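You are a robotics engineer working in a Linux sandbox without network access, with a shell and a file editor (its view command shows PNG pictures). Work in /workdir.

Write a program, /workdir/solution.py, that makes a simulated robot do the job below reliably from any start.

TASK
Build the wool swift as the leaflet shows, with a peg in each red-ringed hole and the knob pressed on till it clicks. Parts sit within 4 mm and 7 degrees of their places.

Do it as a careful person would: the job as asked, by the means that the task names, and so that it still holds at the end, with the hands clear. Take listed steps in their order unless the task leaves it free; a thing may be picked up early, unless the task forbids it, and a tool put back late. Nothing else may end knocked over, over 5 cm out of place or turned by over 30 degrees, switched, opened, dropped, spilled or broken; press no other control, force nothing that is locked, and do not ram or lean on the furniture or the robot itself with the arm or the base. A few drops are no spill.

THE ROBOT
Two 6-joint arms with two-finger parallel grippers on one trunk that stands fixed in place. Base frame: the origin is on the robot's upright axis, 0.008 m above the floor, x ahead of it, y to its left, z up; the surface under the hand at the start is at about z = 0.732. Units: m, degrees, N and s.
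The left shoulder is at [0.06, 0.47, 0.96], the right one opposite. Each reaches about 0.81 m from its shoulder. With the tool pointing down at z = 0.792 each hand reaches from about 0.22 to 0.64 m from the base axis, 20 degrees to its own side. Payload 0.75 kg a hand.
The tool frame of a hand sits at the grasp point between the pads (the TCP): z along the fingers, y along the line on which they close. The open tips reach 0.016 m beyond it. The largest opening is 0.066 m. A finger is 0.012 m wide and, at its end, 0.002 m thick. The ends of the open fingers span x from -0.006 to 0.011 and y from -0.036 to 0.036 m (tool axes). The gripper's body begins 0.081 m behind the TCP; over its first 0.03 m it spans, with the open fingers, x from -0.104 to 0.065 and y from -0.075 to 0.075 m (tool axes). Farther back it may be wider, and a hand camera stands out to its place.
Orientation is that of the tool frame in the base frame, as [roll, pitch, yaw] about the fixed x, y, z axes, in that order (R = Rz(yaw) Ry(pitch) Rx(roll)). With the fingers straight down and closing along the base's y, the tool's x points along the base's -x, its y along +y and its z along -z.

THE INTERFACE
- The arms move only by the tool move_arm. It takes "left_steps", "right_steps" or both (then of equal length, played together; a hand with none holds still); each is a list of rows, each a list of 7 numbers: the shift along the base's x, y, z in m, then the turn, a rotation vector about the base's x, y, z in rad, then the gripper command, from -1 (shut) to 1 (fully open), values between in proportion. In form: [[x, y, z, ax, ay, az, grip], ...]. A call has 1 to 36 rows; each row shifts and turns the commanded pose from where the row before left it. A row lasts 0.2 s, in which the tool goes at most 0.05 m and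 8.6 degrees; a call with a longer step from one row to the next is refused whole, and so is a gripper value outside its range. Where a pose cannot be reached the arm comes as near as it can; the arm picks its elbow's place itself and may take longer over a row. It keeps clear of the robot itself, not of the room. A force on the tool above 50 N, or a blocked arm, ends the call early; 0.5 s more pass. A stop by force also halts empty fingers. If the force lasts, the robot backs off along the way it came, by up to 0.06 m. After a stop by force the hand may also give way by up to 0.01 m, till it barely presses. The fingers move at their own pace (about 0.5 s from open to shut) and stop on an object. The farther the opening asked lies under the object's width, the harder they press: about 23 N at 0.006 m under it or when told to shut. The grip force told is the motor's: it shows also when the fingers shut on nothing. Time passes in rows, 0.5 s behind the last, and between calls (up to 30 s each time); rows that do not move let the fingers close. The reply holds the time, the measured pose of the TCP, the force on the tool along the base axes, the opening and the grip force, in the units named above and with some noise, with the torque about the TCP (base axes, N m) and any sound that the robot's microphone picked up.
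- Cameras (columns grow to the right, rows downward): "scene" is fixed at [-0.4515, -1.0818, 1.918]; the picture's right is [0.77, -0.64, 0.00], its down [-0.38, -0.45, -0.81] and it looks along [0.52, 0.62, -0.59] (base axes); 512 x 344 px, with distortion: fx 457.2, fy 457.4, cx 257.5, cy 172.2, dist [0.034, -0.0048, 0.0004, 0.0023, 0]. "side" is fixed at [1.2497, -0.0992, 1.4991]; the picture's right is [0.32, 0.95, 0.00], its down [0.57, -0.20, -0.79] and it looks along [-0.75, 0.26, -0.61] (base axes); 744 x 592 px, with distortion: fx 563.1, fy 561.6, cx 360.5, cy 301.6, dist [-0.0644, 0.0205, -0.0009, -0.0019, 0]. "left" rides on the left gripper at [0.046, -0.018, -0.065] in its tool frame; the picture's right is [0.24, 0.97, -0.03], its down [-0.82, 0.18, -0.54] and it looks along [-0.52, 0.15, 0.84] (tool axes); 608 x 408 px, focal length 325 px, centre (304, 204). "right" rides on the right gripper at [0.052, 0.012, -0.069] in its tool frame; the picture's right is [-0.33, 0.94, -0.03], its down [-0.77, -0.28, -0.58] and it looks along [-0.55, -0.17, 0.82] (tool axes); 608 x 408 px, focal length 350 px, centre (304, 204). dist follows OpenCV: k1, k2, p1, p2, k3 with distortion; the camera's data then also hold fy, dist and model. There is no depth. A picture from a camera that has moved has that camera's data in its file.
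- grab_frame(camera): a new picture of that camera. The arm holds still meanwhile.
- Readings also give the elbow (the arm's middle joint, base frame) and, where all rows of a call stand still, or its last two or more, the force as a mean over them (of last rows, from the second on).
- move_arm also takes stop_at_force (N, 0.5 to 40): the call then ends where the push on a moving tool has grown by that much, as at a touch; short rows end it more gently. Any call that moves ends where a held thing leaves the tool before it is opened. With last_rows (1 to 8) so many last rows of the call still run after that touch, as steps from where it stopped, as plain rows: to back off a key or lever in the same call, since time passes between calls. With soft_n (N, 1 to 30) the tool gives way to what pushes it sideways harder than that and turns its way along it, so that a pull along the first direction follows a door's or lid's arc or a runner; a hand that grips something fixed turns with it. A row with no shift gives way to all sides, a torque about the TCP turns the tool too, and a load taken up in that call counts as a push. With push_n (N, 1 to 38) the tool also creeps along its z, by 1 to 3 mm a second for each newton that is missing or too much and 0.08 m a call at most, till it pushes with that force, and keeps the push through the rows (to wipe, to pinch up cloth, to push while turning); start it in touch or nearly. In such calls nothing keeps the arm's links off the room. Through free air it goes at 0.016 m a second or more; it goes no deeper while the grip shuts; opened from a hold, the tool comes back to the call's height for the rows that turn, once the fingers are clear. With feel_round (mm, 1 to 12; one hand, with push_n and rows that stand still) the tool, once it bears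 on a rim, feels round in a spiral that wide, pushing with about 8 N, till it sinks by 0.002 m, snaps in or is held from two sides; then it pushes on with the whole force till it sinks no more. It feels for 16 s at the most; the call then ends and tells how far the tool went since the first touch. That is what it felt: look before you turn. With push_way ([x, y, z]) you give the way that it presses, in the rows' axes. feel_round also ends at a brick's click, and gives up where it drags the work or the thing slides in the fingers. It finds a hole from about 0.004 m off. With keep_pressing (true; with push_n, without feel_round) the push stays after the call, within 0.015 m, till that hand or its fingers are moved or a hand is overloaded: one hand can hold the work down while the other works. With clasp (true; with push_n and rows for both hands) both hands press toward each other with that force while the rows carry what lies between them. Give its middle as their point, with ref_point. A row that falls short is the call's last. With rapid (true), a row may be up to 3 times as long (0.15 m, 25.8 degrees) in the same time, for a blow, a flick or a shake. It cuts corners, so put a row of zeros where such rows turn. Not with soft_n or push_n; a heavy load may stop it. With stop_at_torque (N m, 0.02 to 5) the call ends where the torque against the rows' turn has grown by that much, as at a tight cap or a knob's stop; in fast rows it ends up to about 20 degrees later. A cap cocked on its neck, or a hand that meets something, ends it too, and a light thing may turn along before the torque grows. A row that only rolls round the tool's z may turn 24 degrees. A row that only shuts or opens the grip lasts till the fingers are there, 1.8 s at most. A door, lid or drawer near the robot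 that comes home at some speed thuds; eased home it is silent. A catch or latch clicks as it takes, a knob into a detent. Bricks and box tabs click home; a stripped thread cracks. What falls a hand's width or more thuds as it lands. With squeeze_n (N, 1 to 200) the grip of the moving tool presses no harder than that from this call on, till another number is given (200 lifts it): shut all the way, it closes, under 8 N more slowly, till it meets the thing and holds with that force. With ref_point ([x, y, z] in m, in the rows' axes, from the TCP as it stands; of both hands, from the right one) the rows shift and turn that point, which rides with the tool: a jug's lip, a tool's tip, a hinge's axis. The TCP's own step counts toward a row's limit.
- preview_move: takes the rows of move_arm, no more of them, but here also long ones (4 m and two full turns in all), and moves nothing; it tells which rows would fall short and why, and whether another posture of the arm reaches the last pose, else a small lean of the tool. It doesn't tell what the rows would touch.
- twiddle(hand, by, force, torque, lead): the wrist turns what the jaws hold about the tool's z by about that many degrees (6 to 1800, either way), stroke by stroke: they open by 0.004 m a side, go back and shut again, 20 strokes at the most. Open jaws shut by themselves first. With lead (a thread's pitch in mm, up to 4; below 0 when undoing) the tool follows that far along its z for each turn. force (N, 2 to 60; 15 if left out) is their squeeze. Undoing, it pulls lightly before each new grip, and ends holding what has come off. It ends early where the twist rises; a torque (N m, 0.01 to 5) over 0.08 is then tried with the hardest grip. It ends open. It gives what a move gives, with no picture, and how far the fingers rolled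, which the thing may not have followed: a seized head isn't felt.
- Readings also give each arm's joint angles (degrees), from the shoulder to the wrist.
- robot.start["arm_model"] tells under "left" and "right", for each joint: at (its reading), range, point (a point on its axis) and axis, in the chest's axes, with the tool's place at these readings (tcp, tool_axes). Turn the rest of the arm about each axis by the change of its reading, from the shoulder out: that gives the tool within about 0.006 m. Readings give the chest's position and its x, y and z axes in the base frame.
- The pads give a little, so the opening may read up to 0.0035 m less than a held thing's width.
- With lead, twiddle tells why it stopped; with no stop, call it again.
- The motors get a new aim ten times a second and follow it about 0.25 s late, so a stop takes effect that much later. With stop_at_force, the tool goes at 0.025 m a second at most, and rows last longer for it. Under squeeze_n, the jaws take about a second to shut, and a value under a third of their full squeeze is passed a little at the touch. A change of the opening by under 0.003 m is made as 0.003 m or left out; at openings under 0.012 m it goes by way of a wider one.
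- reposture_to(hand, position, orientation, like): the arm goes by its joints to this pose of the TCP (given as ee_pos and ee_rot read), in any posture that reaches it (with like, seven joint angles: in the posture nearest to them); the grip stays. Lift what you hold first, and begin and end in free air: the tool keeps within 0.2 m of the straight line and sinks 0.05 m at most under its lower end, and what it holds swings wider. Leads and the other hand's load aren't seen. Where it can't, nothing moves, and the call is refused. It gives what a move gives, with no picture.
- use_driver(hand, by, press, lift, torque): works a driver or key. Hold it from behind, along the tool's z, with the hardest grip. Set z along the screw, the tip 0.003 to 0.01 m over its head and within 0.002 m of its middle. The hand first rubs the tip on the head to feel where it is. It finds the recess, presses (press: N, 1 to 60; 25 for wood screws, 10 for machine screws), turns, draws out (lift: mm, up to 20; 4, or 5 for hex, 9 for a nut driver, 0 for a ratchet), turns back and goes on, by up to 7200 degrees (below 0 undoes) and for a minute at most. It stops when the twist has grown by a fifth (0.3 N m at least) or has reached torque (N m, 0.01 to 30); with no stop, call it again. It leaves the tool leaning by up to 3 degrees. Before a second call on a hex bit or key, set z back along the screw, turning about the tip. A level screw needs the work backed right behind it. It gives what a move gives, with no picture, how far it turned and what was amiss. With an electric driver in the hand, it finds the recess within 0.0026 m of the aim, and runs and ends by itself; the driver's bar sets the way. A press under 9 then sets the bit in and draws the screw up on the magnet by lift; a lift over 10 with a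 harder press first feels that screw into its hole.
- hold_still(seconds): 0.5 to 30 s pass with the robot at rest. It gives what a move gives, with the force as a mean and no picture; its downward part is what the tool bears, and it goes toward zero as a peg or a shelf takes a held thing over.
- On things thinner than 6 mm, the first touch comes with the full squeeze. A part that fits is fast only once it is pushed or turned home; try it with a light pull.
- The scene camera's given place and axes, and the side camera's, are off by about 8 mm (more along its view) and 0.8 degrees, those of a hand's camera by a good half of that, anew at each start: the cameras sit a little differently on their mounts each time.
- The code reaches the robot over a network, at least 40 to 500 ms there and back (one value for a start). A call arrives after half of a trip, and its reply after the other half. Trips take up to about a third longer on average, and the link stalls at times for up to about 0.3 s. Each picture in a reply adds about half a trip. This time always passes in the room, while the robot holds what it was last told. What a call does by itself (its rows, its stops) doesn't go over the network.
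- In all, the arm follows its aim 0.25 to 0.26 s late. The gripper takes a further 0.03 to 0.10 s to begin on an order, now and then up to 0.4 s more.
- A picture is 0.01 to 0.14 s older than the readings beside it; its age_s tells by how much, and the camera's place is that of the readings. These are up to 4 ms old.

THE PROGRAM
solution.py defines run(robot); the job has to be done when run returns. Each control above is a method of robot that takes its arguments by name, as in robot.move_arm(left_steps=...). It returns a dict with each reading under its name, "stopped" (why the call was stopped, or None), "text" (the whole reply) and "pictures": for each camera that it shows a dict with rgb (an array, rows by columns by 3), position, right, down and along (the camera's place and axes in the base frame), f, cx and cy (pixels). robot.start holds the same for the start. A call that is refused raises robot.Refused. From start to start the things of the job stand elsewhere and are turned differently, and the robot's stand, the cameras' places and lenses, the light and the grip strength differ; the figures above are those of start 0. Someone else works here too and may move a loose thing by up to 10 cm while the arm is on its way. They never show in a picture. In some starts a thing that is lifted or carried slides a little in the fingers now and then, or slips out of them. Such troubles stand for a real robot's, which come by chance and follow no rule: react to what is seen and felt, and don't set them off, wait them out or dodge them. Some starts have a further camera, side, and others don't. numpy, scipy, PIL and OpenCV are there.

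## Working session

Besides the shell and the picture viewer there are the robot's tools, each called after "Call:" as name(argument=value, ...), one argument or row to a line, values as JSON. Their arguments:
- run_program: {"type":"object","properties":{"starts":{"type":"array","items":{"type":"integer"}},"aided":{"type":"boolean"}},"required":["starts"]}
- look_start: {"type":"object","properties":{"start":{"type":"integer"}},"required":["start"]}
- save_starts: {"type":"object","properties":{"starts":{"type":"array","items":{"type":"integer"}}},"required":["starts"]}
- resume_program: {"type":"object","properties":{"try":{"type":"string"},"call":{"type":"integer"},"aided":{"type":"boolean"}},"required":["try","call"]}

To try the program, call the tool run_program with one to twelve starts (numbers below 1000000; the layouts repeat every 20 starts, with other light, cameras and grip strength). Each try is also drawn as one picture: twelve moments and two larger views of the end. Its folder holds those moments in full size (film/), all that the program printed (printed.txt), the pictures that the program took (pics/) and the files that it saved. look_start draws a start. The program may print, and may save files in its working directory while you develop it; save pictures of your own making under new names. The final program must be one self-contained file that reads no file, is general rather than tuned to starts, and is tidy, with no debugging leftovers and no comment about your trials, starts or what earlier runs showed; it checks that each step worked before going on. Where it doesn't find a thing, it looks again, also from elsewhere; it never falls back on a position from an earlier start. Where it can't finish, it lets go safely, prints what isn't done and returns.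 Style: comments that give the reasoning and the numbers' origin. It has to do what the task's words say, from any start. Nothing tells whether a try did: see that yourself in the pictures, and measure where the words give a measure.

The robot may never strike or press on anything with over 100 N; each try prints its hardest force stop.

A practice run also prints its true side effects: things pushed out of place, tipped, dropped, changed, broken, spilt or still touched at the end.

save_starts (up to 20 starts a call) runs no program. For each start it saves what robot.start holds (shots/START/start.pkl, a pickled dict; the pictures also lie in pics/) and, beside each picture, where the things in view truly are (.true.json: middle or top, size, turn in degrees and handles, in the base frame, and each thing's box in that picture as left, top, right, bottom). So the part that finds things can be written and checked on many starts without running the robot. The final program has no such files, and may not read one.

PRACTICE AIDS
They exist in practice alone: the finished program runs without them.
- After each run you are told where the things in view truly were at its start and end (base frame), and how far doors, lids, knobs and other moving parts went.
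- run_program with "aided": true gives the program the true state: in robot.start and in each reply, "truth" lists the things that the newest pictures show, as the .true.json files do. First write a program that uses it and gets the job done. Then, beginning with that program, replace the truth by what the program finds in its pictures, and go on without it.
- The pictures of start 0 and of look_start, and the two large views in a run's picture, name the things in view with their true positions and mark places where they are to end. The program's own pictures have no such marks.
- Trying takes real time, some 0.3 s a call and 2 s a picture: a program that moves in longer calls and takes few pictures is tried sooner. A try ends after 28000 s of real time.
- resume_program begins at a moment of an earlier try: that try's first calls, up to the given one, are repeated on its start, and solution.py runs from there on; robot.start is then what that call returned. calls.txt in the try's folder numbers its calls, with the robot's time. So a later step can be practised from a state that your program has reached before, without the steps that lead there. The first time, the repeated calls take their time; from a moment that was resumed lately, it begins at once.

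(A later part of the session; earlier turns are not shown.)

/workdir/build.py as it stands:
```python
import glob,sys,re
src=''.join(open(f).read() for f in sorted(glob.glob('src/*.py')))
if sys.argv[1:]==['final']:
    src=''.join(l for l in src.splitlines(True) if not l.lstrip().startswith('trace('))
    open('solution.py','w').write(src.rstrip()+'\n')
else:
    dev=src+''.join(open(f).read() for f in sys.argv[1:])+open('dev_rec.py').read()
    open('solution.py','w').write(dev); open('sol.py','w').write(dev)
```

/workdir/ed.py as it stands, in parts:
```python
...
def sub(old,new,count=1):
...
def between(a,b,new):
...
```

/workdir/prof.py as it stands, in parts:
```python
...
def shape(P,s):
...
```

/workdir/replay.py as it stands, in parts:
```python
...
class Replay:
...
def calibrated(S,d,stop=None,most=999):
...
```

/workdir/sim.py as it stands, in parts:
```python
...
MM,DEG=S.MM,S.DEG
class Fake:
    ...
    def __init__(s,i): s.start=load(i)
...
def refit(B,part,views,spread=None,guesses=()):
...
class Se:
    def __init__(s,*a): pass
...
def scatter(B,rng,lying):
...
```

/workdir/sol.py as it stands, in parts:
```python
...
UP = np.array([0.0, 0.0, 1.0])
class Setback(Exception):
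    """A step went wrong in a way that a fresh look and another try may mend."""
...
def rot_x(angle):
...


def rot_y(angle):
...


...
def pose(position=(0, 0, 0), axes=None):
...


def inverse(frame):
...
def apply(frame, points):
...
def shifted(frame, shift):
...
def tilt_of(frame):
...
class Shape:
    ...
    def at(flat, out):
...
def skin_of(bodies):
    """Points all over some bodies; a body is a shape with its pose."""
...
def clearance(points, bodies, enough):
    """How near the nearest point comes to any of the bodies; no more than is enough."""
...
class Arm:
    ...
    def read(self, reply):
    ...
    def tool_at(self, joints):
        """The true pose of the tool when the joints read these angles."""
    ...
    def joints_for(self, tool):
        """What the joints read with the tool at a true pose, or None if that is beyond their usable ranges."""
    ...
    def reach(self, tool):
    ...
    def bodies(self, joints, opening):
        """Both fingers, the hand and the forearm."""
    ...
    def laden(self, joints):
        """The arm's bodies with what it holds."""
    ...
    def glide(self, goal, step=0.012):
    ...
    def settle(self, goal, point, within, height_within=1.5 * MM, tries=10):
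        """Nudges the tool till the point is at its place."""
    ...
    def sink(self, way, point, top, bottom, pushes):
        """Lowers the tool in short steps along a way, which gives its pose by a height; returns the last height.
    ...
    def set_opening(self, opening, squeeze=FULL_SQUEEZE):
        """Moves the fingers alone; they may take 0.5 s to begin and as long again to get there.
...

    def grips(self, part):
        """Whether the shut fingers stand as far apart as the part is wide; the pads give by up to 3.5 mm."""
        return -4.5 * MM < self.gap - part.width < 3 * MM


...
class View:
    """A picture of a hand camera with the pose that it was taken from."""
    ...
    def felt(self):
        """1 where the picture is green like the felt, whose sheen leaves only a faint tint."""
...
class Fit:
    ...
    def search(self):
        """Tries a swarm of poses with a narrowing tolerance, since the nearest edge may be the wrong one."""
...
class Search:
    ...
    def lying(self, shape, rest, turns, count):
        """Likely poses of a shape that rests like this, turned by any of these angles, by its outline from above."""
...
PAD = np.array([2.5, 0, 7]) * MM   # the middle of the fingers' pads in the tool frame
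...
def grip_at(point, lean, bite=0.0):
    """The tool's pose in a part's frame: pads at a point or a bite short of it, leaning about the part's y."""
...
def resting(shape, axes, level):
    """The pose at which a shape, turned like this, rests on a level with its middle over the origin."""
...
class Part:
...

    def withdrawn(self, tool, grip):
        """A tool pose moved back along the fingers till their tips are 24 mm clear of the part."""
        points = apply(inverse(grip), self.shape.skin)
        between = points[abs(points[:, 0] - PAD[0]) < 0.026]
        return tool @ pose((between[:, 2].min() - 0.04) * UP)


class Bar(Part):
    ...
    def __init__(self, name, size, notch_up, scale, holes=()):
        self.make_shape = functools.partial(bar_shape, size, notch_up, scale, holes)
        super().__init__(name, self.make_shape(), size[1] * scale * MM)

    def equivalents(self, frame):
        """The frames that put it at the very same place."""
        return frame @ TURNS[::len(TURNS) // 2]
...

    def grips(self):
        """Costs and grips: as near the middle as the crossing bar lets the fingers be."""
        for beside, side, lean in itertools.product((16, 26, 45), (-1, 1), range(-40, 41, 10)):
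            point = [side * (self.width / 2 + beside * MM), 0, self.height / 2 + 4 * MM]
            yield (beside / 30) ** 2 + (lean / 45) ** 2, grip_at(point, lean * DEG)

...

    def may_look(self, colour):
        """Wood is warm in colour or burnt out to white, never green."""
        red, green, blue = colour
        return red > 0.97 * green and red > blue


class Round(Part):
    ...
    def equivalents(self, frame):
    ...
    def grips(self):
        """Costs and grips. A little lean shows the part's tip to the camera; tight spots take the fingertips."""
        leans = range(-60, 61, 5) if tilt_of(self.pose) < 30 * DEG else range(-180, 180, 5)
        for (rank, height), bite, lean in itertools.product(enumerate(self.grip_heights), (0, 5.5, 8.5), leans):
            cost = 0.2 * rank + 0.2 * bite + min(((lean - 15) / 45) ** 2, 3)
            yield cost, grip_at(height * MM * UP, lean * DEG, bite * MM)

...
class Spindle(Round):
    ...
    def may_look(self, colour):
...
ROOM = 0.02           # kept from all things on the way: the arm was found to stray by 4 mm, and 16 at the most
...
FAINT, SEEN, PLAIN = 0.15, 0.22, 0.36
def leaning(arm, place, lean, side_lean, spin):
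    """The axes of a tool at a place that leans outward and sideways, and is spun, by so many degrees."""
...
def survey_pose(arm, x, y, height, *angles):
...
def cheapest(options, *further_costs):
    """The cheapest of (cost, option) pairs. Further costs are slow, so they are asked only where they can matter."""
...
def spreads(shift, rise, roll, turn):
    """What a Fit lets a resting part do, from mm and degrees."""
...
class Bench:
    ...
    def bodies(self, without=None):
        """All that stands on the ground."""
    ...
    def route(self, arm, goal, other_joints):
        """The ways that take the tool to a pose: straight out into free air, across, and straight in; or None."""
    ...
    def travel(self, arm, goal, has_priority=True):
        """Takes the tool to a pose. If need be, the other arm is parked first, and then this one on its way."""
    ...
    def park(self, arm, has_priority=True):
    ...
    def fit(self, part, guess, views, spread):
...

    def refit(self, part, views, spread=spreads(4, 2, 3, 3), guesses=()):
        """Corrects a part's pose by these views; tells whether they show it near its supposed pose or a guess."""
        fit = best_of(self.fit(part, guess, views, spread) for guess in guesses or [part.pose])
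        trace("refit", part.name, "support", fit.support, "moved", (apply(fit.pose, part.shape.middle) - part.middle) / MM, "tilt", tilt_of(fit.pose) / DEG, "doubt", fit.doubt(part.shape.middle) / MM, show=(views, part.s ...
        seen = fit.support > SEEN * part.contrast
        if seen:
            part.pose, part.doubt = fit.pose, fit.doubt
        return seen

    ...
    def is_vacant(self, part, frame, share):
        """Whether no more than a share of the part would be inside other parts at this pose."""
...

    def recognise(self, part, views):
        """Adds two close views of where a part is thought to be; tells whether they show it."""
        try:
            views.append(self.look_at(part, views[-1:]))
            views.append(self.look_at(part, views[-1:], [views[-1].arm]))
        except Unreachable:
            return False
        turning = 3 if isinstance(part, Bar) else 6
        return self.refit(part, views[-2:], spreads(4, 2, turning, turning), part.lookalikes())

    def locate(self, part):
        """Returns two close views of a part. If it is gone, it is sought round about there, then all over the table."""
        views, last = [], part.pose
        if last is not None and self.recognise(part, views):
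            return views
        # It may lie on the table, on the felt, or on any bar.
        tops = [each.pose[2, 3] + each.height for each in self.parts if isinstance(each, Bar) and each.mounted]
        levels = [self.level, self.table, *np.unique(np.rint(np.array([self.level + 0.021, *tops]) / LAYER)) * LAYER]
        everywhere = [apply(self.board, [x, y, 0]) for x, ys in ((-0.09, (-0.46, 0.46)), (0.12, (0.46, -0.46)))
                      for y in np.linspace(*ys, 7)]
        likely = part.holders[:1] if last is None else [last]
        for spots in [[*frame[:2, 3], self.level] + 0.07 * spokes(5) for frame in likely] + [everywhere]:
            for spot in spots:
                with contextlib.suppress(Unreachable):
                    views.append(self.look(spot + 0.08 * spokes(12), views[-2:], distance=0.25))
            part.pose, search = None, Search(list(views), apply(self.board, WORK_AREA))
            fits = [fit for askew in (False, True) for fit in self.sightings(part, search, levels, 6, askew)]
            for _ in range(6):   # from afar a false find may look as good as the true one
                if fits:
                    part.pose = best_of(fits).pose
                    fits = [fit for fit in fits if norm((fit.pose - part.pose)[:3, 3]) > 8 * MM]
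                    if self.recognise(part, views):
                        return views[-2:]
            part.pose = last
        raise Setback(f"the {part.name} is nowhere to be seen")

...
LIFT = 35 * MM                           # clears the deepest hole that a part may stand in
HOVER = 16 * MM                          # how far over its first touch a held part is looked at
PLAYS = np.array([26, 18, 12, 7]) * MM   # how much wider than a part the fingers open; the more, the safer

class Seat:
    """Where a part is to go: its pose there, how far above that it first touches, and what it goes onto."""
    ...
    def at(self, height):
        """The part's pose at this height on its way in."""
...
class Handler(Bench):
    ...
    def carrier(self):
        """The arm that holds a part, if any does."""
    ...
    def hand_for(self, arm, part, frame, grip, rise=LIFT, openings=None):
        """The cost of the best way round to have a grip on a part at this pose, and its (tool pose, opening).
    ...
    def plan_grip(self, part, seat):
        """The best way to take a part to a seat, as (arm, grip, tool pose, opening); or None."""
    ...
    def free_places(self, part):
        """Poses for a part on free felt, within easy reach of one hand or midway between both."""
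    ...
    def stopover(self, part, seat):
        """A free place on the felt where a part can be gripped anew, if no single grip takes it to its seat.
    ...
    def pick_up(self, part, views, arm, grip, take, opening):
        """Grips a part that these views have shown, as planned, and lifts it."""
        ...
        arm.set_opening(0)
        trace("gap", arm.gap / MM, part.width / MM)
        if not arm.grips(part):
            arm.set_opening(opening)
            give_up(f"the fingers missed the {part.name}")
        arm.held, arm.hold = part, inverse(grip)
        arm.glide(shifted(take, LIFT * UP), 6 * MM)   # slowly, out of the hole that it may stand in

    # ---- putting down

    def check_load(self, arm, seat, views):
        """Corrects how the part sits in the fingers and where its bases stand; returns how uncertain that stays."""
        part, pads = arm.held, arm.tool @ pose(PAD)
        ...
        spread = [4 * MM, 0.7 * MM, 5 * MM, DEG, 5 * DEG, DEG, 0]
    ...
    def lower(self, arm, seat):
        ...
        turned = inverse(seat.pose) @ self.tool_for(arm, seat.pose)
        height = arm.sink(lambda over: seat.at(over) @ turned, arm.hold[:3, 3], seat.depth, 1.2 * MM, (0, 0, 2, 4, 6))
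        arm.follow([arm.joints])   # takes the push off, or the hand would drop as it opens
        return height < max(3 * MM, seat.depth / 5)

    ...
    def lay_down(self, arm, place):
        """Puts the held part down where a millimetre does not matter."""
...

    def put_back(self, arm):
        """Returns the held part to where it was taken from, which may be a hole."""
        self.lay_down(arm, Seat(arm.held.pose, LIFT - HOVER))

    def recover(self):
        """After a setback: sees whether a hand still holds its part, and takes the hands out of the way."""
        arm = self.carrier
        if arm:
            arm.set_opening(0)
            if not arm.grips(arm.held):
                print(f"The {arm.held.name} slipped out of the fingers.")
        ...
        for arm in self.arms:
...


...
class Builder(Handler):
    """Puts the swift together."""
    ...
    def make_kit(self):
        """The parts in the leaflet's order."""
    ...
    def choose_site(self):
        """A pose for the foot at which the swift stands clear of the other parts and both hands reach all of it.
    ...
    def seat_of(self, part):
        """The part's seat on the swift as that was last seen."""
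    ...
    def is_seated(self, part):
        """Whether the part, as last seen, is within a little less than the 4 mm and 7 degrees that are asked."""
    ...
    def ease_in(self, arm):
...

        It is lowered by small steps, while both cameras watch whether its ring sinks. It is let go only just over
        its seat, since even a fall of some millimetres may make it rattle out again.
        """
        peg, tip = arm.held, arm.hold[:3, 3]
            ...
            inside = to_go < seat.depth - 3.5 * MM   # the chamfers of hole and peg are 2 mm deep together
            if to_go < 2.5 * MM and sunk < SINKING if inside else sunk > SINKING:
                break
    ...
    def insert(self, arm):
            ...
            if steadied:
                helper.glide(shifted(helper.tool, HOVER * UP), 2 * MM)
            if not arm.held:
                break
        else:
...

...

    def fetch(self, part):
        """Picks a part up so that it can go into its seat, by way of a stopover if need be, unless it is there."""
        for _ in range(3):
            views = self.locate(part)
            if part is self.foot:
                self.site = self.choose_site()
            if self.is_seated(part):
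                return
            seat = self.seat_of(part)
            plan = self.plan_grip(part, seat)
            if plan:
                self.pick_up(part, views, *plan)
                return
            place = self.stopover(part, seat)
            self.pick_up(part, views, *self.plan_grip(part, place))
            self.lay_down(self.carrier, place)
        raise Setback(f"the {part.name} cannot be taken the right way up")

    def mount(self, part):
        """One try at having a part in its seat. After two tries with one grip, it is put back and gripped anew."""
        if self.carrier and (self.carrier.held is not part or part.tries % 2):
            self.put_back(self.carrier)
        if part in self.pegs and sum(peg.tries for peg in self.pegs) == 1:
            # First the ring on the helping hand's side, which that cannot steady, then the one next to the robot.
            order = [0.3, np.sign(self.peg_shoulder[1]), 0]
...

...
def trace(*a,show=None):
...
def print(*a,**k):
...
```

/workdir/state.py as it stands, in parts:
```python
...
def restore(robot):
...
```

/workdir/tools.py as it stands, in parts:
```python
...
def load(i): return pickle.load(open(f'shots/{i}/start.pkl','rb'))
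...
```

```bash
cd /workdir && cat sim.py; cat src/40_fit.py | sed -n '1,200p' | grep -n -e "def " -e "support" -e '"""' | cut -c1-150
```

```text
# sim.py [layouts]: the whole logic on a perfect kinematic robot with oracle perception
import sol as S, numpy as np, sys, time, traceback
from tools import *
from scipy.spatial.transform import Rotation
MM,DEG=S.MM,S.DEG
class Fake:
    class Refused(Exception): pass
    def __init__(s,i): s.start=load(i)
W={}
def play(arm,rows):
    B=W['B']; W['rows']+=len(rows); W['calls']+=1
    arm.joints=arm.aim.copy(); arm.read_pose=arm.forward(arm.joints); held=W.get(arm.name)
    if held: held[0].true=arm.tool@held[1]
    if held and arm.opening>0:
        p=held[0]; W[arm.name]=held=None
        if p in B.pegs and S.norm((p.true-B.seat_of(p).pose)[:2,3])<.002: p.true=B.seat_of(p).pose
    if not held and arm.opening==0 and arm.gap>0:
        for p in B.parts:
            if p.shape.distance(S.apply(S.inverse(p.true)@arm.tool,S.PAD[None]),.02)<.0095: W[arm.name]=held=(p,S.inverse(arm.tool)@p.true)
    arm.gap=held[0].width if held else arm.opening
    if abs(arm.opening-.013)<1e-6 and arm.tool[2,3]<B.knob.true[2,3]+B.knob.height+.013: arm.clicks+=1
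S.Arm.play=play
def vinit(v,arm):
    W['pics']+=1; v.arm=arm; v.joints=arm.joints; v.place()
S.View.__init__=vinit
S.View.shows=lambda s,p,o=():np.ones(len(p),bool)
def refit(B,part,views,spread=None,guesses=()):
    ok=min(S.norm(S.apply(g,part.shape.middle)-S.apply(part.true,part.shape.middle)) for g in (guesses or [part.pose]))<.012
    if ok: part.pose=part.true
    return ok
S.Bench.refit=refit
S.Handler.check_load=lambda B,arm,seat,views:0
class Se:
    def __init__(s,*a): pass
S.Search=Se
import types
S.Bench.sightings=lambda B,p,*a:[types.SimpleNamespace(pose=p.true,support=1)]
S.best_of=lambda f:list(f)[0]
def find(B,parts,search):
    for p in parts: p.pose=p.true
    return True
S.Bench.find=find
class FF:
    def __init__(s,*a): s.pose,s.growth,s.support,s.state=W['board'],W['scale']/W['B'].scale,1,np.zeros(7)
def world(i,rng=None):
    T=truth(i); b=[t for t in T if 'board' in t['name']][0]; sc=b['size'][0]/.88
    B=W['B']=S.Builder(Fake(i)); B.level=b['foot_top_z'][0]+.01*sc; B.scale=sc
    B.board=S.pose([*b['centre'][:2],B.level],S.rot_z((b['yaw']+90)*DEG)); B.furnish(); B.make_kit()
    pool=list(T)
    for p in B.parts:
        key={'foot':'swift foot','light arm':'swift arm','dark arm':'swift arm'}.get(p.name,'peg' if 'peg' in p.name else p.name)
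        C=sorted([t for t in pool if key in t['name']],key=lambda t:t['centre'][1] if 'arm' in key else np.hypot(t['centre'][0]-.06,t['centre'][1]+.47))
        t=C[0]; pool.remove(t)
        if i==18 and p.name=='knob': t=dict(t,centre=[.482,-.463,B.table+p.height/2],tilt=180)
        R=S.rot_z(t['yaw']*DEG)
        if t['tilt']:
            if isinstance(p,S.Bar) and t['tilt']>8: R=min([R@S.rot_x(k*t['tilt']*DEG) for k in(1,-1)],key=lambda R:-R[1,2])
            elif not isinstance(p,S.Bar): R=R@S.rot_y(t['tilt']*DEG)
        p.true=S.pose(t['centre'],R)@S.pose(-p.shape.middle); p.pose=p.true
    B.peg_shoulder=B.arms[1].shoulder; B.rings=[(bar,k*.113*sc) for bar in(B.light_arm,B.dark_arm) for k in(-1,1)]
    B.take_stock=lambda:None
    return B
def scatter(B,rng,lying):
    for p in B.parts:
        if rng.random()<.5:
            for _ in range(50):
                R=S.rot_y(np.pi/2) if lying and not isinstance(p,S.Bar) and rng.random()<.6 else np.eye(3)
                a=rng.uniform(0,6.3); turn=S.bearing(p.true[:3,0])+rng.uniform(-.3,.3) if isinstance(p,S.Bar) else rng.uniform(0,6.3)
                f=S.pose([*(p.middle[:2]+rng.uniform(.03,.1)*np.array([np.cos(a),np.sin(a)])),0],S.rot_z(turn))@S.resting(p.shape,R,B.level)
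                loc=S.apply(S.inverse(B.board)@f,p.shape.middle)
                if S.clearance(S.apply(f,p.shape.skin),B.bodies(p),.01)>.008 and np.all(abs(loc[:2])<[.16,.41]): p.true=p.pose=f; break
if __name__=='__main__':
  for a in sys.argv[1:] or map(str,range(20)):
    i,_,seed=a.partition(':'); i=int(i); W.clear(); W.update(rows=0,calls=0,pics=0); t=time.time(); S._OUT=open(f'v/sim_{a}.txt','w'); S.print=lambda *a,**k:print(*a,**k) if 'file' in k else 0
    B=world(i)
    if seed: scatter(B,np.random.default_rng(int(seed)*100+i),int(seed)%2)
    try: B.build(); B.leave()
    except Exception: traceback.print_exc()
    L=open(f'v/sim_{a}.txt').read().split('\n'); import collections
    costs=[L[k-1].split()[-1][:3]+l.split(' at ')[0].split()[-1][0] for k,l in enumerate(L) if l.startswith('[0] grip')]
    costs+=['S'+l.split()[5][:3] for l in L if l.startswith('[0] steady')]; costs.insert(0,'%d'%(S.bearing(B.site[:3,0])/DEG))
    print(a,B.site is not None and B.site[:2,3].round(2),' '.join(costs),W['calls'],W['rows'],W['pics'],'t%.0f'%(time.time()-t),dict(collections.Counter(l[12:] for l in L if 'SETBACK' in l)),[p.name for p in B.parts if not p.mounted],flush=True)
7:    """The pose near a guess at which a shape's edges lie best on those in some views.
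10:    support is 0 where the edges agree only by chance and nears 1 where all are plain to see. The worst side counts
12:    """
14:    def __init__(self, shape, guess, pivot, spread, views, others=()):
18:        self.support = 0.0
28:    def pose_at(self, state):
32:    def motion(self, points):
33:        """How points of the shape move with each number of the state."""
37:    def doubt(self, point):
38:        """How uncertain the place of a point of the shape is left, in its worst direction."""
42:    def measure(self):
43:        """Finds the likeliest edges across every visible piece of the outline."""
68:            self.support = 0.0
82:    def agreement(self, shifts, width):
83:        """How well each piece, shifted across by so many steps, lies on each of its edges."""
86:    def search(self):
87:        """Tries a swarm of poses with a narrowing tolerance, since the nearest edge may be the wrong one."""
101:    def refine(self):
114:        self.support = (overall + 2 * np.min((gain @ self.sides + 2 * overall) / (self.sides.sum(0) + 3))) / 3
117:def best_of(fits):
118:    return max(fits, key=lambda fit: fit.support, default=None)
```

```bash
cd /workdir && cat show.py replay.py | cut -c1-220; cat dev_rec.py | cut -c1-200 | head -60
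```

```text
# show.py run #n... : overlay of recorded fits;  show.py run c12 c13: plain pictures by call
import sol as S, numpy as np, sys, pickle, glob, cv2
from tools import *
d=glob.glob('runs/'+sys.argv[1])[0]; st,log=pickle.load(open(d+'/log.pkl','rb')); sh=pickle.load(open(d+'/show.pkl','rb')); ims=[]
def pic(c): p=list(log[c][2]['pictures'].values())[0]; return p,cv2.imdecode(p['rgb'],1)
for a in sys.argv[2:]:
    if a[0]=='c':
        lo,_,hi=a[1:].partition('-')
        for c in range(int(lo),int(hi or lo)+1):
            if log[c][0]=='grab_frame': im=cv2.resize(pic(c)[1][::-1,::-1],(500,336),interpolation=cv2.INTER_AREA); cv2.putText(im,str(c),(3,14),0,.5,(255,0,255)); ims.append(im)
        continue
    name,vs,edges,planes,T=sh[int(a)]; s=S.Shape.__new__(S.Shape); s.edges,s.planes=edges,planes
    for c,P in vs[-3:]:
        p,rgb=pic(c); v=S.View.__new__(S.View); v.rgb=rgb; v.pose=P; v.eye=P[:3,3]; v.focal=p['f']; v.centre=np.array([p['cx'],p['cy']])-.5; v.size=np.array(rgb.shape[1::-1]); v.screens=[]
        u=v.project(S.apply(T,edges[:,0])); u=u[v.frames(u)]
        if not len(u): u=np.array([[0,0],[608,408.]])
        k=float(np.clip(min((np.array([500,336])/(np.ptp(u,axis=0)+50))),.82,4)); im=draw(S,v,[(s,T)],k)
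        im=cv2.getRectSubPix(im,(500,336),tuple(np.clip((u.min(0)+u.max(0))/2*k,[250,168],v.size*k-[250,168])))[::-1,::-1].copy(); cv2.putText(im,f'{a}:{c}',(3,14),0,.5,(255,0,255)); ims.append(im)
save('v/a.png',grid(ims,3 if len(ims)!=4 else 2))
import pickle,glob,cv2,numpy as np
class End(BaseException): pass
class Replay:
    class Refused(Exception): pass
    def __init__(s,d,stop=None):
        s.start,s.log=pickle.load(open(glob.glob(f'runs/{d}/log.pkl')[0],'rb')); s.i=0; s.stop=stop or len(s.log)
    def __getattr__(s,n):
        if n.startswith('__'): raise AttributeError(n)
        def g(**k):
            if s.i>=s.stop: raise End()
            m,_,r=s.log[s.i]
            if m!=n: print('replay diverged at',s.i,m,n); raise End()
            s.i+=1; r=dict(r); r['pictures']={a:{**p,'rgb':cv2.imdecode(p['rgb'],1)} for a,p in r['pictures'].items()}
            return r
        return g
def views_of(S,d,stop=None,most=999):
    """all views of a run, without running its logic"""
    R=Replay(d,stop); arms={h:S.Arm(R,h) for h in('left','right')}; V=[]; arms['left'].other=arms['right']; arms['right'].other=arms['left']
    while R.i<R.stop and len(V)<most:
        n,k,r=R.log[R.i]
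        if n=='grab_frame' and k['camera'] in arms:
            v=S.View(arms[k['camera']]); v.call=R.i; v.state={h:(a.joints.copy(),a.gap) for h,a in arms.items()}; v.truth=r.get('truth'); V.append(v)
        else:
            R.i+=1
            if 'left_ee_pos' in r:
                for a in arms.values(): a.read(r)
    return list(arms.values()),V
def calibrated(S,d,stop=None,most=999):
    import os
    arms,V=views_of(S,d,stop,most); f=glob.glob(f'runs/{d}')[0]+'/cal.pkl'
    if not os.path.exists(f):
        z,_=S.calibrate(arms,V[:28],0.75); pickle.dump((z,[a.errors for a in arms]),open(f,'wb'))
    z,c=pickle.load(open(f,'rb'))
    for a,x in zip(arms,c): a.set_errors(x)
    for v in V: v.place()
    return arms,V,z

# ---- development recorder
import pickle as _pickle, time as _time, traceback as _tb
np.set_printoptions(suppress=True, linewidth=200, precision=3)
_LOG=[]
_SHOW=[]
_vi=View.__init__
def _vinit(s,arm): s.call=len(_LOG); _vi(s,arm)
View.__init__=_vinit
def trace(*a,show=None):
    if show: _SHOW.append((a[:2],[(v.call,v.pose) for v in show[0]],show[1].edges,show[1].planes,show[2])); a=a+(f'#{len(_SHOW)-1}',)
    print(f"[{len(_LOG)}]",*[(round(float(x),3) if isinstance(x,(float,np.floating)) else x.round(1) if isinstance(x,np.ndarray) and abs(x).max()>1.2 else x) for x in a],file=_OUT,flush=True)
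import sys as _sys
_OUT=_sys.stdout
_T0=_time.time(); _LIMIT=globals().get('_LIMIT',3300); _CALLS=globals().get('_CALLS',1150); _print=print
def print(*a,**k):
    if 'file' in k or not str(a[0]).startswith('Trying'): _print(*a,**k)
class _Cut(Exception): pass
class _Rec:
    def __init__(s,r): s.r=r; s.start=r.start; s.Refused=r.Refused
    def __getattr__(s,n):
        f=getattr(s.r,n)
        def g(**k):
            if _time.time()-_T0>_LIMIT or len(_LOG)>_CALLS: raise _Cut()
            r=f(**k); c=dict(r)
            c['pictures']={a:{**p,'rgb':cv2.imencode('.png',np.asarray(p['rgb']))[1]} for a,p in r.get('pictures',{}).items()}
            _LOG.append((n,k,c))
            extra=[l for l in r['text'].split('\n') if not l.startswith(('t:','left_','right_','chest','left joints','right joints','taken'))]
            if extra or r.get('stopped'): trace('REPLY',n,r.get('stopped'),extra)
            return r
        return g
_run=run
def run(robot):
    global _OUT
    _OUT=open('trace.txt','w'); t=_time.time()
    try: _run(_Rec(robot))
    except Exception: trace(_tb.format_exc()); print(_tb.format_exc()[-100:])
    finally:
        trace('real time',_time.time()-t,'cpu',_time.process_time()); _pickle.dump(_SHOW,open('show.pkl','wb')); _pickle.dump((robot.start,_LOG),open('log.pkl','wb'))
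```

```bash
cd /workdir && export OMP_NUM_THREADS=1 && python show.py 025_start136 69 73
```

```text
(no output)
```

View /workdir/v/a.png

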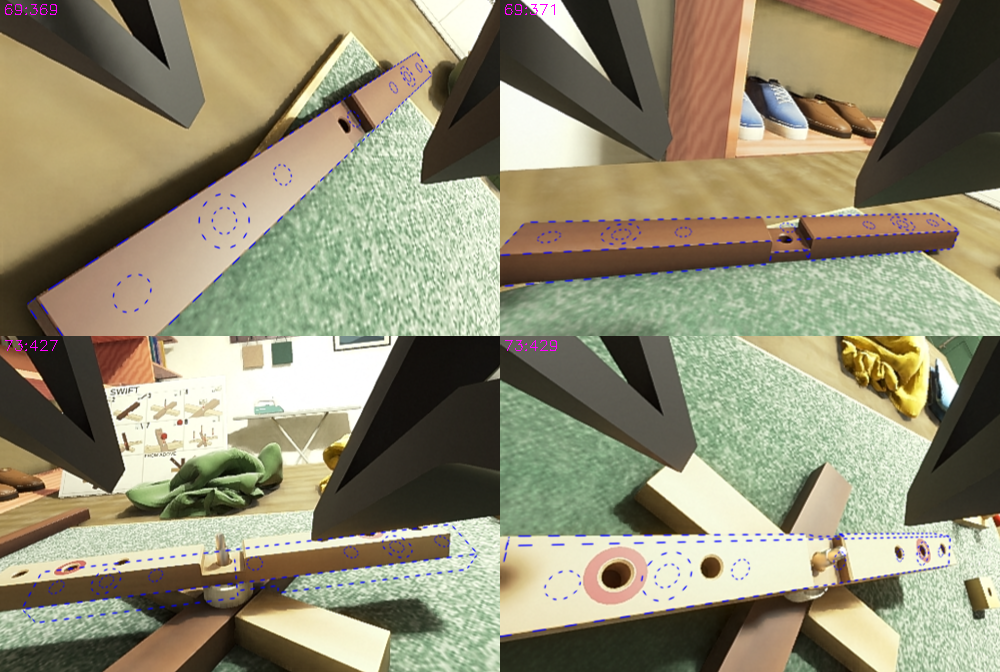

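```bash
cd /workdir && export OMP_NUM_THREADS=1 && cat > f8.py <<'E'
# supports of the four rolls of each bar at its close look
import sol as S, numpy as np, sys, pickle, re
from replay import *
S._OUT=open('/dev/null','w')
for run in sys.argv[1:]:
    arms,V,z=calibrated(S,run,stop=375); byc={v.call-1:v for v in V}; sh=pickle.load(open(f'runs/{run}/show.pkl','rb')); L=open(f'runs/{run}/trace.txt').read().splitlines()
    sc=float([l for l in L if '] board' in l][-1].split(']')[2].split()[1]); B=S.Builder(Replay(run)); B.scale=sc; B.board=np.eye(4); B.make_kit(); out=[]
    for b in (B.light_arm,B.dark_arm): b.shape=b.make_shape((-113,113))
    for i,l in enumerate(L[:-2]):
        m=re.match(r'\[(\d+)\] refit (foot|cross foot|light arm|dark arm) .*#(\d+)',l)
        if m and int(m[1])<375 and (' plan ' in L[i+2] or ' site ' in L[i+1] or 'nowhere' in L[i+1]):
            p=[p for p in B.parts if p.name==m[2]][0]; _,vs,_,_,T=sh[int(m[3])]; views=[byc[c] for c,_ in vs]; s=[]
            for k in range(4):
                R=S.rot_x(k*np.pi/2); g=T@S.resting(p.shape,R,0)
                s.append(B.fit(p,g,views,S.spreads(4,2,3,3)).support)
            out.append(p.name[0]+' '+' '.join('%.2f'%x for x in s))
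    print(run,' | '.join(out),flush=True)
E
(timeout 570 python f8.py 025_start136 025_start120 025_start122 025_start123 025_start125 023_start101 > v/o1.txt 2>&1 & timeout 570 python f8.py 025_start127 025_start128 025_start129 025_start130 025_start131 025_start133 025_start137 > v/o2.txt 2>&1; wait; cat v/o1.txt v/o2.txt | cut -c1-230 | tail -22)
```

```text
025_start136 f 0.53 0.07 0.36 0.17 | c 0.59 0.09 0.24 0.09 | l 0.55 0.12 0.36 0.09 | l 0.56 0.10 0.41 0.14 | d 0.58 0.10 0.29 0.05 | d 0.20 0.01 0.52 0.01
025_start120 f 0.48 0.25 0.43 0.17 | f 0.62 0.08 0.48 0.08 | c 0.56 0.11 0.29 0.07 | c 0.59 0.10 0.38 0.11 | c 0.58 0.12 0.23 0.04 | f 0.58 0.04 0.46 0.07 | c 0.57 0.10 0.38 0.04
025_start122 f 0.63 0.21 0.41 0.18 | c 0.58 0.12 0.25 0.06 | l 0.62 0.08 0.47 0.31 | d 0.64 0.06 0.25 0.09
025_start123 f 0.55 0.13 0.44 0.10 | c 0.54 0.13 0.22 0.12 | l 0.49 0.06 0.32 0.09 | d 0.58 0.11 0.22 0.08
025_start125 f 0.46 0.05 0.41 0.06 | f 0.57 0.10 0.42 0.06 | c 0.53 0.08 0.29 0.08 | l 0.42 0.08 0.27 0.13 | d 0.49 0.08 0.20 0.09
023_start101 f 0.47 0.09 0.40 0.09 | c 0.57 0.10 0.34 0.09 | l 0.49 0.13 0.34 0.06 | d 0.49 0.03 0.25 0.07
025_start127 f 0.59 0.17 0.43 0.16 | c 0.53 0.09 0.32 0.09 | l 0.54 0.08 0.36 0.08 | d 0.54 0.05 0.24 0.09
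025_start128 f 0.60 0.08 0.37 0.07 | c 0.66 0.11 0.28 0.10 | l 0.61 0.16 0.35 0.17 | d 0.64 0.10 0.25 0.07
025_start129 f 0.57 0.06 0.44 0.05 | c 0.59 0.09 0.26 0.10 | l 0.58 0.11 0.37 0.12 | d 0.54 0.10 0.20 0.10
025_start130 f 0.60 0.13 0.47 0.11 | c 0.63 0.11 0.36 0.09 | l 0.58 0.11 0.44 0.13 | d 0.53 0.07 0.20 0.11
025_start131 f 0.61 0.14 0.44 0.21 | c 0.61 0.07 0.24 0.10 | l 0.58 0.13 0.42 0.17 | d 0.55 0.10 0.21 0.06
025_start133 f 0.54 0.23 0.37 0.16 | c 0.63 0.08 0.23 0.06 | l 0.52 0.20 0.33 0.15 | d 0.52 0.14 0.20 0.09
025_start137 f 0.66 0.11 0.54 0.10 | c 0.55 0.12 0.33 0.17 | l 0.61 0.01 0.46 0.14 | l 0.54 0.10 0.36 0.11 | d 0.59 0.04 0.18 0.03 | d 0.59 0.09 0.22 0.06
```

```bash
cd /workdir && export OMP_NUM_THREADS=1 && for s in 125:585 128:506 137:547; do echo == $s; awk -F'[][]' -v c=${s#*:} '$2>=c-8 && $2<=c+3' runs/025_start${s%:*}/trace.txt | cut -c1-110 | tail -5; done; python - <<'E'
import glob,re,collections,numpy as np
D=collections.defaultdict(list)
for d in glob.glob('runs/02[35]_*'):
    L=open(d+'/trace.txt').read().splitlines()
    for i,l in enumerate(L[:-2]):
        m=re.match(r'\[(\d+)\] refit ([a-z ]+?)( \d)? support (\S+)',l)
        if m and (' plan ' in L[i+2] or ' site ' in L[i+1]): D[m[2]].append(float(m[4]))
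for k,v in D.items(): print(k,len(v),np.sort(v)[:7],np.median(v))
E
```

```text
== 125:585
[579]    sink 0 3.93 [0.561 0.576] [2.0, 3.9, 4.2]
[580]    sink 0 1.043 [-0.017 -0.183] [1.6, 2.6, 4.3]
[585] SETBACK there is no place to look from
[587]    move miss [-0.  -3.   2.1]
[588]    move miss [ 2.2  0.8 -3.2]
== 128:506
[500]    sink 2 10.359 [-0.539 -0.138] [-0.2, 2.2, 4.0]
[501]    sink 4 10.162 [-0.346  0.056] [3.5, 4.0, 3.4]
[502]    sink 6 8.974 [0.5 1.4] [4.1, 6.7, 4.5]
[506] SETBACK there is no place to look from
[509]    move miss [ 3.8 -2.6 -0.6]
== 137:547
[541]    sink 0 2.051 [-0.542 -0.89 ] [-0.6, -1.0, 3.8]
[542]    sink 0 1.165 [-1.1 -1.4] [0.7, 1.9, 6.1]
[547] SETBACK there is no place to look from
[549]    move miss [ 3.8 -2.   0.9]
[550]    move miss [ 2.8 -0.4 -4.6]
foot 38 [0.297 0.459 0.46  0.462 0.464 0.465 0.474] 0.536
cross foot 28 [0.47  0.483 0.526 0.536 0.55  0.556 0.556] 0.5914999999999999
spindle 24 [0.262 0.304 0.307 0.324 0.338 0.342 0.347] 0.3885
bush 25 [0.384 0.396 0.438 0.44  0.453 0.462 0.462] 0.5
light arm 30 [0.239 0.248 0.27  0.426 0.466 0.491 0.491] 0.544
dark arm 28 [0.226 0.347 0.494 0.497 0.505 0.516 0.519] 0.555
knob 27 [0.409 0.468 0.471 0.487 0.493 0.527 0.532] 0.612
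peg 106 [0.321 0.332 0.343 0.383 0.391 0.407 0.414] 0.591
```

```bash
cd /workdir && export OMP_NUM_THREADS=1 && (timeout 570 python state.py 025_start136 314 > v/o1.txt 2>&1 & timeout 570 python state.py 025_start125 585 > v/o2.txt 2>&1; wait; cat v/o1.txt v/o2.txt | tail -5); grep -n "width\|\.grips(\|girth" src/*.py | grep -v "^src/[134]" | cut -c1-170
```

```text
The light arm slipped out of the fingers.
The dark arm slipped out of the fingers.
replayed to 314
replayed to 585
src/20_arm.py:289:        return -4.5 * MM < self.gap - part.width < 3 * MM
src/50_part.py:23:    def __init__(self, name, shape, width):
src/50_part.py:25:        self.width = width                   # between the fingers
src/50_part.py:26:        self.girth, self.height = 2 * shape.high[1], shape.high[2]
src/50_part.py:74:            point = [side * (self.width / 2 + beside * MM), 0, self.height / 2 + 4 * MM]
src/50_part.py:119:        slender = self.height > 2 * self.width
src/65_hands.py:68:                         for rank, opening in enumerate(openings or part.girth + PLAYS)], awkwardness, crowding)
src/65_hands.py:73:        for (cost, grip), arm in itertools.product(sorted(part.grips(), key=lambda pair: pair[0]), self.arms):
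src/65_hands.py:90:                   for cost, grip in part.grips() for arm in self.arms]
src/65_hands.py:141:        trace("grip", part.name, arm.name, "at", apply(grip, PAD) / MM, "lean", np.arctan2(grip[0, 2], -grip[2, 2]) / DEG, "play", (opening - part.gir
src/65_hands.py:162:        trace("gap", arm.gap / MM, part.width / MM)
src/65_hands.py:163:        if not arm.grips(part):
src/65_hands.py:223:        if not arm.grips(arm.held):
src/65_hands.py:257:            if not arm.grips(arm.held):
```

```bash
cd /workdir && export OMP_NUM_THREADS=1 && cat > rs.py <<'E'
# rs.builder(run,call): the Builder (current code) at a saved state, offline
import sol as S, pickle, types, numpy as np
def builder(run,call):
    exec(open(f'st_{run}_{call}.py').read(),S.__dict__); log=pickle.load(open(f'runs/{run}/slim.pkl','rb'))
    r=[r for _,_,r in log[:call] if 'left_ee_pos' in r][-1]
    return S.restore(types.SimpleNamespace(start=dict(r)))
E
python - <<'E' 2>&1 | tail -20
from rs import *
B=builder('025_start125',585); L,R=B.arms
print(L.joints/S.DEG, L.tool[:3,3], L.tool[:3,2], R.tool[:3,3])
rest=S.survey_pose(L,*S.REST); st=R.reach(S.survey_pose(R,*S.REST))
print('route home',B.route(L,rest,st) is not None, B.route(L,rest,R.joints) is not None)
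tool=L.tool_at(L.aim); obs=B.bodies()+B.ground
for d in (S.UP,-tool[:3,2]):
    print([ (lambda j: None if j is None else round(S.clearance(S.skin_of(L.laden(j)),obs,.04)*1e3,1))(L.joints_for(S.shifted(tool,k*d))) for k in (0,.01,.02,.04,.07,.11,.17)])
E
```

```text
[34.097 58.768 46.596 27.501 41.158 36.605] [0.604 0.027 0.839] [ 0.327 -0.593 -0.736] [ 0.358 -0.001  0.935]
route home True True
[np.float64(24.2), np.float64(27.2), np.float64(28.0), np.float64(40.0), 40.0, None, None]
[np.float64(24.2), np.float64(23.9), np.float64(23.6), np.float64(29.1), 40.0, 40.0, 40.0]
```

```bash
cd /workdir && export OMP_NUM_THREADS=1 && cat ed.py && python - <<'E'
from ed import *
# --- grips by pose, widths by grip
sub('''    def grips(self, part):
        """Whether the shut fingers stand as far apart as the part is wide; the pads give by up to 3.5 mm."""
        return -4.5 * MM < self.gap - part.width < 3 * MM
''','''    def grips(self, part, grip):
        """Whether the shut fingers stand as far apart as the part is wide; the pads give by up to 3.5 mm."""
        return -4.5 * MM < self.gap - part.span(grip) < 3 * MM

    def still_holds(self):
        return self.grips(self.held, inverse(self.hold))
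''')
sub('''        self.width = width                   # between the fingers
        self.girth, self.height = 2 * shape.high[1], shape.high[2]
''','''        self.width, self.girth, self.height = width, 2 * shape.high[1], shape.high[2]
''')
sub('''    def withdrawn(self, tool, grip):
''','''    def span(self, grip):
        """How wide it is between the fingers."""
        return self.width

    def withdrawn(self, tool, grip):
''')
sub('''        super().__init__(name, self.make_shape(), size[1] * scale * MM)
''','''        super().__init__(name, self.make_shape(), size[1] * scale * MM)
        middle = self.shape.middle
        self.rolls = [pose(middle, rot_x(roll * DEG)) @ pose(-middle) for roll in (0, 90, 180, 270)]
''')
between('''    def grips(self):
        """Costs and grips: as near''','''    def may_look(self, colour):
        """Wood is warm''','''    def grips(self, frame):
        """Costs and grips from the face that is up: as near the middle as the crossing bar lets the fingers be."""
        face = min(self.rolls, key=lambda roll: tilt_of(frame @ roll))
        for beside, side, lean in itertools.product((16, 26, 45), (-1, 1), range(-40, 41, 10)):
            point = [side * (self.width / 2 + beside * MM), 0, self.height / 2 + 4 * MM]
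            yield (beside / 30) ** 2 + (lean / 45) ** 2, face @ grip_at(point, lean * DEG)

    def span(self, grip):
        return self.width if abs(grip[1, 1]) > 0.7 else self.height

    def candidates(self, search, level, count, askew):
        """Likely poses on a level: flat, or askew: on another face, or with one side or one end raised."""
        turns = np.arange(0, np.pi, 4.5 * MM / self.shape.high[0])
        attitudes = ([rot_x(roll * DEG) for roll in (-90, -26, -13, 13, 26, 90, 180)]
                     + [rot_y(pitch * DEG) for pitch in (-11, -5, 5, 11)]) if askew else [np.eye(3)]
        return [frame for axes in attitudes
                for frame in search.lying(self.shape, resting(self.shape, axes, level), turns, count)]

    def lookalikes(self):
        """One that has been handled may have fallen on any of its faces."""
        frames = [self.pose @ roll for roll in self.rolls] if self.takes else [self.pose]
        levels = [apply(frame, self.shape.corners)[:, 2].min() for frame in frames]
        return [shifted(frame, (levels[0] - level) * UP) for frame, level in zip(frames, levels)]

''')
sub('''    def grips(self):
        """Costs and grips. A little''','''    def grips(self, frame):
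        """Costs and grips. A little''')
sub("if tilt_of(self.pose) < 30 * DEG else range(-180","if tilt_of(frame) < 30 * DEG else range(-180")
sub('''        for (cost, grip), arm in itertools.product(sorted(part.grips(), key=lambda pair: pair[0]), self.arms):
''','''        grips = sorted(part.grips(part.pose), key=lambda pair: pair[0])
        for (cost, grip), arm in itertools.product(grips, self.arms):
''')
sub("for cost, grip in part.grips() for arm","for cost, grip in part.grips(frame) for arm")
sub("if not arm.grips(part):","if not arm.grips(part, grip):")
sub("if not arm.grips(arm.held):","if not arm.still_holds():",2)
# --- hand-over
sub('''    # ---- putting down
''','''    def hand_over(self, giver):
        """Passes a bar that was taken from its underside or its edge to the other hand, which takes it from its top."""
        part, taker = giver.held, giver.other
        opening, back = part.girth + PLAYS[0], pose(-0.07 * UP)
        grips = [(cost, grip) for cost, each in part.grips(np.eye(4)) for grip in part.equivalents(np.eye(4)) @ each]
        place = np.array([0.38, 0, self.level + 0.27])   # in free air, where both hands are at ease
        options = []
        for angles in itertools.product(range(0, 91, 15), range(-60, 61, 20), range(0, 360, 30)):
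            give = pose(place, leaning(giver, place, *angles))
            strain = giver.strain(give) + giver.strain(give @ back)
            for cost, grip in grips if strain < np.inf else ():
                take = give @ giver.hold @ grip
                options.append((cost + strain + taker.strain(take) + taker.strain(take @ back), (give, grip)))

        def crowding(option):
            frame = option[0] @ giver.hold
            one, other = [arm.bodies(arm.reach(tool), opening) + arm.bodies(arm.reach(tool @ back), opening)
                          for arm, tool in ((giver, option[0]), (taker, frame @ option[1]))]
            if clearance(skin_of(one + other + [(part.shape, frame)]), self.bodies() + self.ground, 0.05) < 0.05:
                return np.inf
            room = clearance(skin_of(one), other, 0.05)
            return (0.05 / room - 1) ** 2 if room > ROOM else np.inf

        _, choice = cheapest(options, crowding)
        if choice is None:
            raise Setback(f"the hands cannot turn the {part.name} over")
        give, grip = choice
        trace("hand over", _, giver.joints_for(give) / DEG, taker.joints_for(give @ giver.hold @ grip) / DEG, (give @ giver.hold)[:3, 0])
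        self.travel(giver, give)
        taker.opening = opening
        self.travel(taker, give @ giver.hold @ grip @ back, has_priority=False)
        if self.check_load(giver, Seat(part.pose), [View(giver), View(taker)]) > 2 * MM:
            raise Setback(f"the {part.name} cannot be made out")
        take = giver.tool @ giver.hold @ grip
        taker.glide(part.withdrawn(take, grip))
        taker.settle(part.withdrawn(take, grip), PAD, 2 * MM, 2 * MM, 4)
        taker.glide(take)
        taker.settle(take, PAD, MM, MM, 6)
        taker.set_opening(0)
        if taker.grips(part, grip):
            giver.held, taker.held, taker.hold = None, part, inverse(grip)
        free = self.carrier.other
        free.set_opening(opening)
        free.glide(free.tool @ back)
        if free is taker:
            raise Setback(f"the fingers missed the {part.name}")

    # ---- putting down
''')
between('''    def put_back(self, arm):''','''    def recover(self):''','''    def put_back(self, arm):
        """Returns the held part to where it was taken from, which may be a hole, or else lays it on free felt."""
        part = arm.held
        _, frame = cheapest([(0, part.pose)] + [(20, frame) for frame in self.free_places(part)],
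                            lambda frame: self.hand_for(arm, part, frame, inverse(arm.hold))[0])
        if frame is None:
            raise Setback(f"there is no place to lay the {part.name}")
        self.lay_down(arm, Seat(frame, LIFT - HOVER))

''')
between('''    def fetch(self, part):''','''    def mount(self, part):''','''    def fetch(self, part):
        """Picks a part up so that it can go into its seat, unless it is there. It may have to be laid anew first."""
        for _ in range(3):
            views = self.locate(part)
            if part is self.foot:
                self.site = self.choose_site()
            if self.is_seated(part):
                return
            overturned = isinstance(part, Bar) and tilt_of(part.pose) > 45 * DEG
            seat = self.seat_of(part)
            plan = self.plan_grip(part, Seat(part.pose) if overturned else seat)
            if plan is None:
                place = self.stopover(part, seat)
                self.pick_up(part, views, *self.plan_grip(part, place))
                self.lay_down(self.carrier, place)
                continue
            self.pick_up(part, views, *plan)
            if not overturned:
                return
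            self.hand_over(self.carrier)
            self.put_back(self.carrier)
        raise Setback(f"the {part.name} cannot be taken the right way up")

''')
# --- finding
sub('''    def refit(self, part, views, spread=spreads(4, 2, 3, 3), guesses=()):''','''    def refit(self, part, views, spread=spreads(4, 2, 3, 3), guesses=(), enough=SEEN):''')
sub("seen = fit.support > SEEN * part.contrast\n        if seen:","seen = fit.support > enough * part.contrast\n        if seen:")
sub('''    def recognise(self, part, views):''','''    def recognise(self, part, views, enough=SEEN):''')
sub('''spreads(4, 2, turning, turning), part.lookalikes())''','''spreads(4, 2, turning, turning), part.lookalikes(), enough)''')
sub('''                    if self.recognise(part, views):
                        return views[-2:]''','''                    if (self.recognise(part, views, SEEN if spots is everywhere else PLAIN)
                            and self.is_vacant(part, part.pose, 0.2)):
                        return views[-2:]''')
# --- pegs
sub('''                helper.glide(shifted(helper.tool, HOVER * UP), 2 * MM)
''','''                helper.glide(shifted(helper.tool, HOVER * UP), 2 * MM)
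                self.park(helper, has_priority=False)
''')
sub('''        height = arm.sink(lambda over: seat.at(over) @ turned, arm.hold[:3, 3], seat.depth, 1.2 * MM, (0, 0, 2, 4, 6))
''','''        bottom = PEG_FALL if isinstance(arm.held, Peg) and seat.bases else 1.2 * MM
        height = arm.sink(lambda over: seat.at(over) @ turned, arm.hold[:3, 3], seat.depth, bottom, (0, 0, 2, 4, 6))
''')
sub('''PLAYS = np.array''','''PEG_FALL = 2.5 * MM                      # a peg that falls farther, or is pressed as it is let go, may rattle out
PLAYS = np.array''')
sub("if to_go < 2.5 * MM and sunk","if to_go < PEG_FALL and sunk")
sub('''whether its ring sinks. It is let go only just over
        its seat, since even a fall of some millimetres may make it rattle out again.
''','''whether its ring sinks.
''')
E
python build.py && python - <<'E'
import re
s=open('sim.py').read()
s=s.replace("def refit(B,part,views,spread=None,guesses=()):","def refit(B,part,views,spread=None,guesses=(),enough=0):")
s=s.replace("arm.gap=held[0].width if held","arm.gap=held[0].span(S.inverse(held[1])) if held")
s=s.replace("    if seed: scatter(","    if seed[:1]=='f':\n        for p,k in zip((B.foot,B.cross_foot,B.light_arm,B.dark_arm),seed[1:]): p.true=p.pose=S.shifted(p.true@p.rolls[int(k)],(int(k)%2)*(p.width-p.height)/2*S.UP)\n    elif seed: scatter(")
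s=s.replace("except Exception: traceback.print_exc()","except Exception: print(traceback.format_exc()[-400:])")
open('sim.py','w').write(s)
E
(timeout 550 python sim.py 0:f2123 9:f1232 > v/o1.txt 2>&1 & timeout 550 python sim.py 4:f3221 12:f0312 > v/o2.txt 2>&1; wait; cat v/o1.txt v/o2.txt | cut -c1-330 | tail -22; grep -h "hand over" v/sim_*:f* | cut -c1-170)
```

```text
import glob
def sub(old,new,count=1):
    hits=[f for f in glob.glob('src/*.py') if old in open(f).read()]
    assert len(hits)==1,(hits,old)
    s=open(hits[0]).read(); assert count==0 or s.count(old)==count,(s.count(old),old)
    open(hits[0],'w').write(s.replace(old,new))
def between(a,b,new):
    hits=[f for f in glob.glob('src/*.py') if a in open(f).read()]
    assert len(hits)==1,(hits,a)
    s=open(hits[0]).read(); assert s.count(a)==1,a; i=s.index(a); j=s.index(b,i+1) if b else len(s)
    open(hits[0],'w').write(s[:i]+new+s[j:])
0:f2123 [ 0.38 -0.04] 59 0.5r 0.5r 2.0l 1.0l 0.4r 1.8r 0.5l 2.3l 2.3r 0.3r 0.2r 0.2r 0.2r Sinf S0.6 Sinf S1.7 436 2830 208 t47 {'there is no place to lay the light arm': 1, 'there is no place to lay the dark arm': 1} []
9:f1232 [0.48 0.  ] 50 3.4l 0.7r 0.5l 1.1r 1.0l 0.5r 4.4r 4.9l 0.9r 0.5l 1.5r 0.9r 1.8r 0.2r 1.0r 0.3r Sinf S5.8 S0.8 S2.0 494 3366 174 t42 {} []
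4:f3221 [ 0.44 -0.02] 50 1.5l 0.5r 0.5l 2.3r 0.4r 1.5r 0.5l 0.6r 1.2l 1.1r 1.5r 0.6r 0.2r 0.4r 0.2r Sinf S1.5 S0.8 S2.0 476 3234 166 t44 {} []
12:f0312 [0.4 0. ] 59 0.5r 2.4l 1.7r 0.4r 1.6r 4.0l 0.6r 0.5l 1.1r 1.5r 0.5r 0.2r 0.5r 0.2r Sinf S0.4 S0.9 S1.7 443 2946 168 t44 {} []
[0] hand over 1.788 [46.2 16.  99.  76.8 29.  99.7] [ 36.8  39.9  92.7 102.6  74.5  55.8] [-0.247 -0.257 -0.934]
[0] hand over 0.999 [46.8 18.6 87.  42.7 40.5 47.9] [45.4  9.9 96.2 44.6 51.   7.4] [ 0.883  0.453 -0.123]
[0] hand over 1.772 [35.5 39.3 79.2 94.7 81.4 91.2] [ 39.8  11.5  94.8  69.2  38.9 -50.6] [-0.45   0.217 -0.866]
[0] hand over 2.698 [40.2 26.9 78.7 60.8 61.2 92.1] [ 70.6  12.1  88.8 -55.8  58.9 -57.2] [ 0.1    0.534 -0.84 ]
[0] hand over 1.306 [ 65.3  14.9  97.7 -72.6  29.7 -74.4] [ 39.4  18.4  80.1  53.3  44.8 -22.9] [-0.669  0.055 -0.741]
[0] hand over 0.633 [46.8 18.  85.3 40.9 42.3 50.3] [43.  10.3 96.2 49.7 52.5 -7.1] [0.827 0.563 0.   ]
[0] hand over 1.835 [ 35.5  37.9  78.7  94.4  81.3 -86.9] [ 40.1  10.8  93.8  67.2  39.2 -48. ] [ 0.45  -0.217  0.866]
[0] hand over 0.438 [ 64.7  17.9  85.  -40.7  42.6 -50.7] [ 33.6  29.4  76.8  55.9  76.1 -74.2] [-0.069 -0.788 -0.612]
[0] hand over 1.688 [ 35.5  37.8  78.6  94.4  81.3 -86.7] [ 39.7  10.7  92.6  65.8  40.1 -46.3] [ 0.45  -0.217  0.866]
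[0] hand over 1.828 [ 35.5  37.8  78.6  94.4  81.3 -86.7] [ 40.1  10.7  93.6  66.8  39.3 -47.5] [ 0.45  -0.217  0.866]
[0] hand over 0.632 [46.8 17.9 85.  40.7 42.6 50.7] [43.  10.2 96.  49.5 52.7 -6.7] [0.827 0.563 0.   ]
[0] hand over 0.522 [ 40.2  26.6  77.9  60.2  61.7 -26.8] [ 51.    9.8  94.3  -6.   34.5 -75.3] [ 0.57  -0.819  0.063]
[0] hand over 1.718 [ 35.5  38.6  79.   94.5  81.4 -87.9] [ 39.7  11.2  93.9  67.7  39.4 -48.7] [ 0.45  -0.217  0.866]
[0] hand over 0.942 [ 36.   36.9  71.7  78.2  79.1 100. ] [ 69.4  21.2  71.6 -48.6  77.6 -52.5] [-0.103  0.677 -0.728]
[0] hand over 1.869 [ 35.5  38.6  79.   94.5  81.4 -87.9] [ 40.1  11.2  94.8  68.7  38.7 -49.9] [ 0.45  -0.217  0.866]
```

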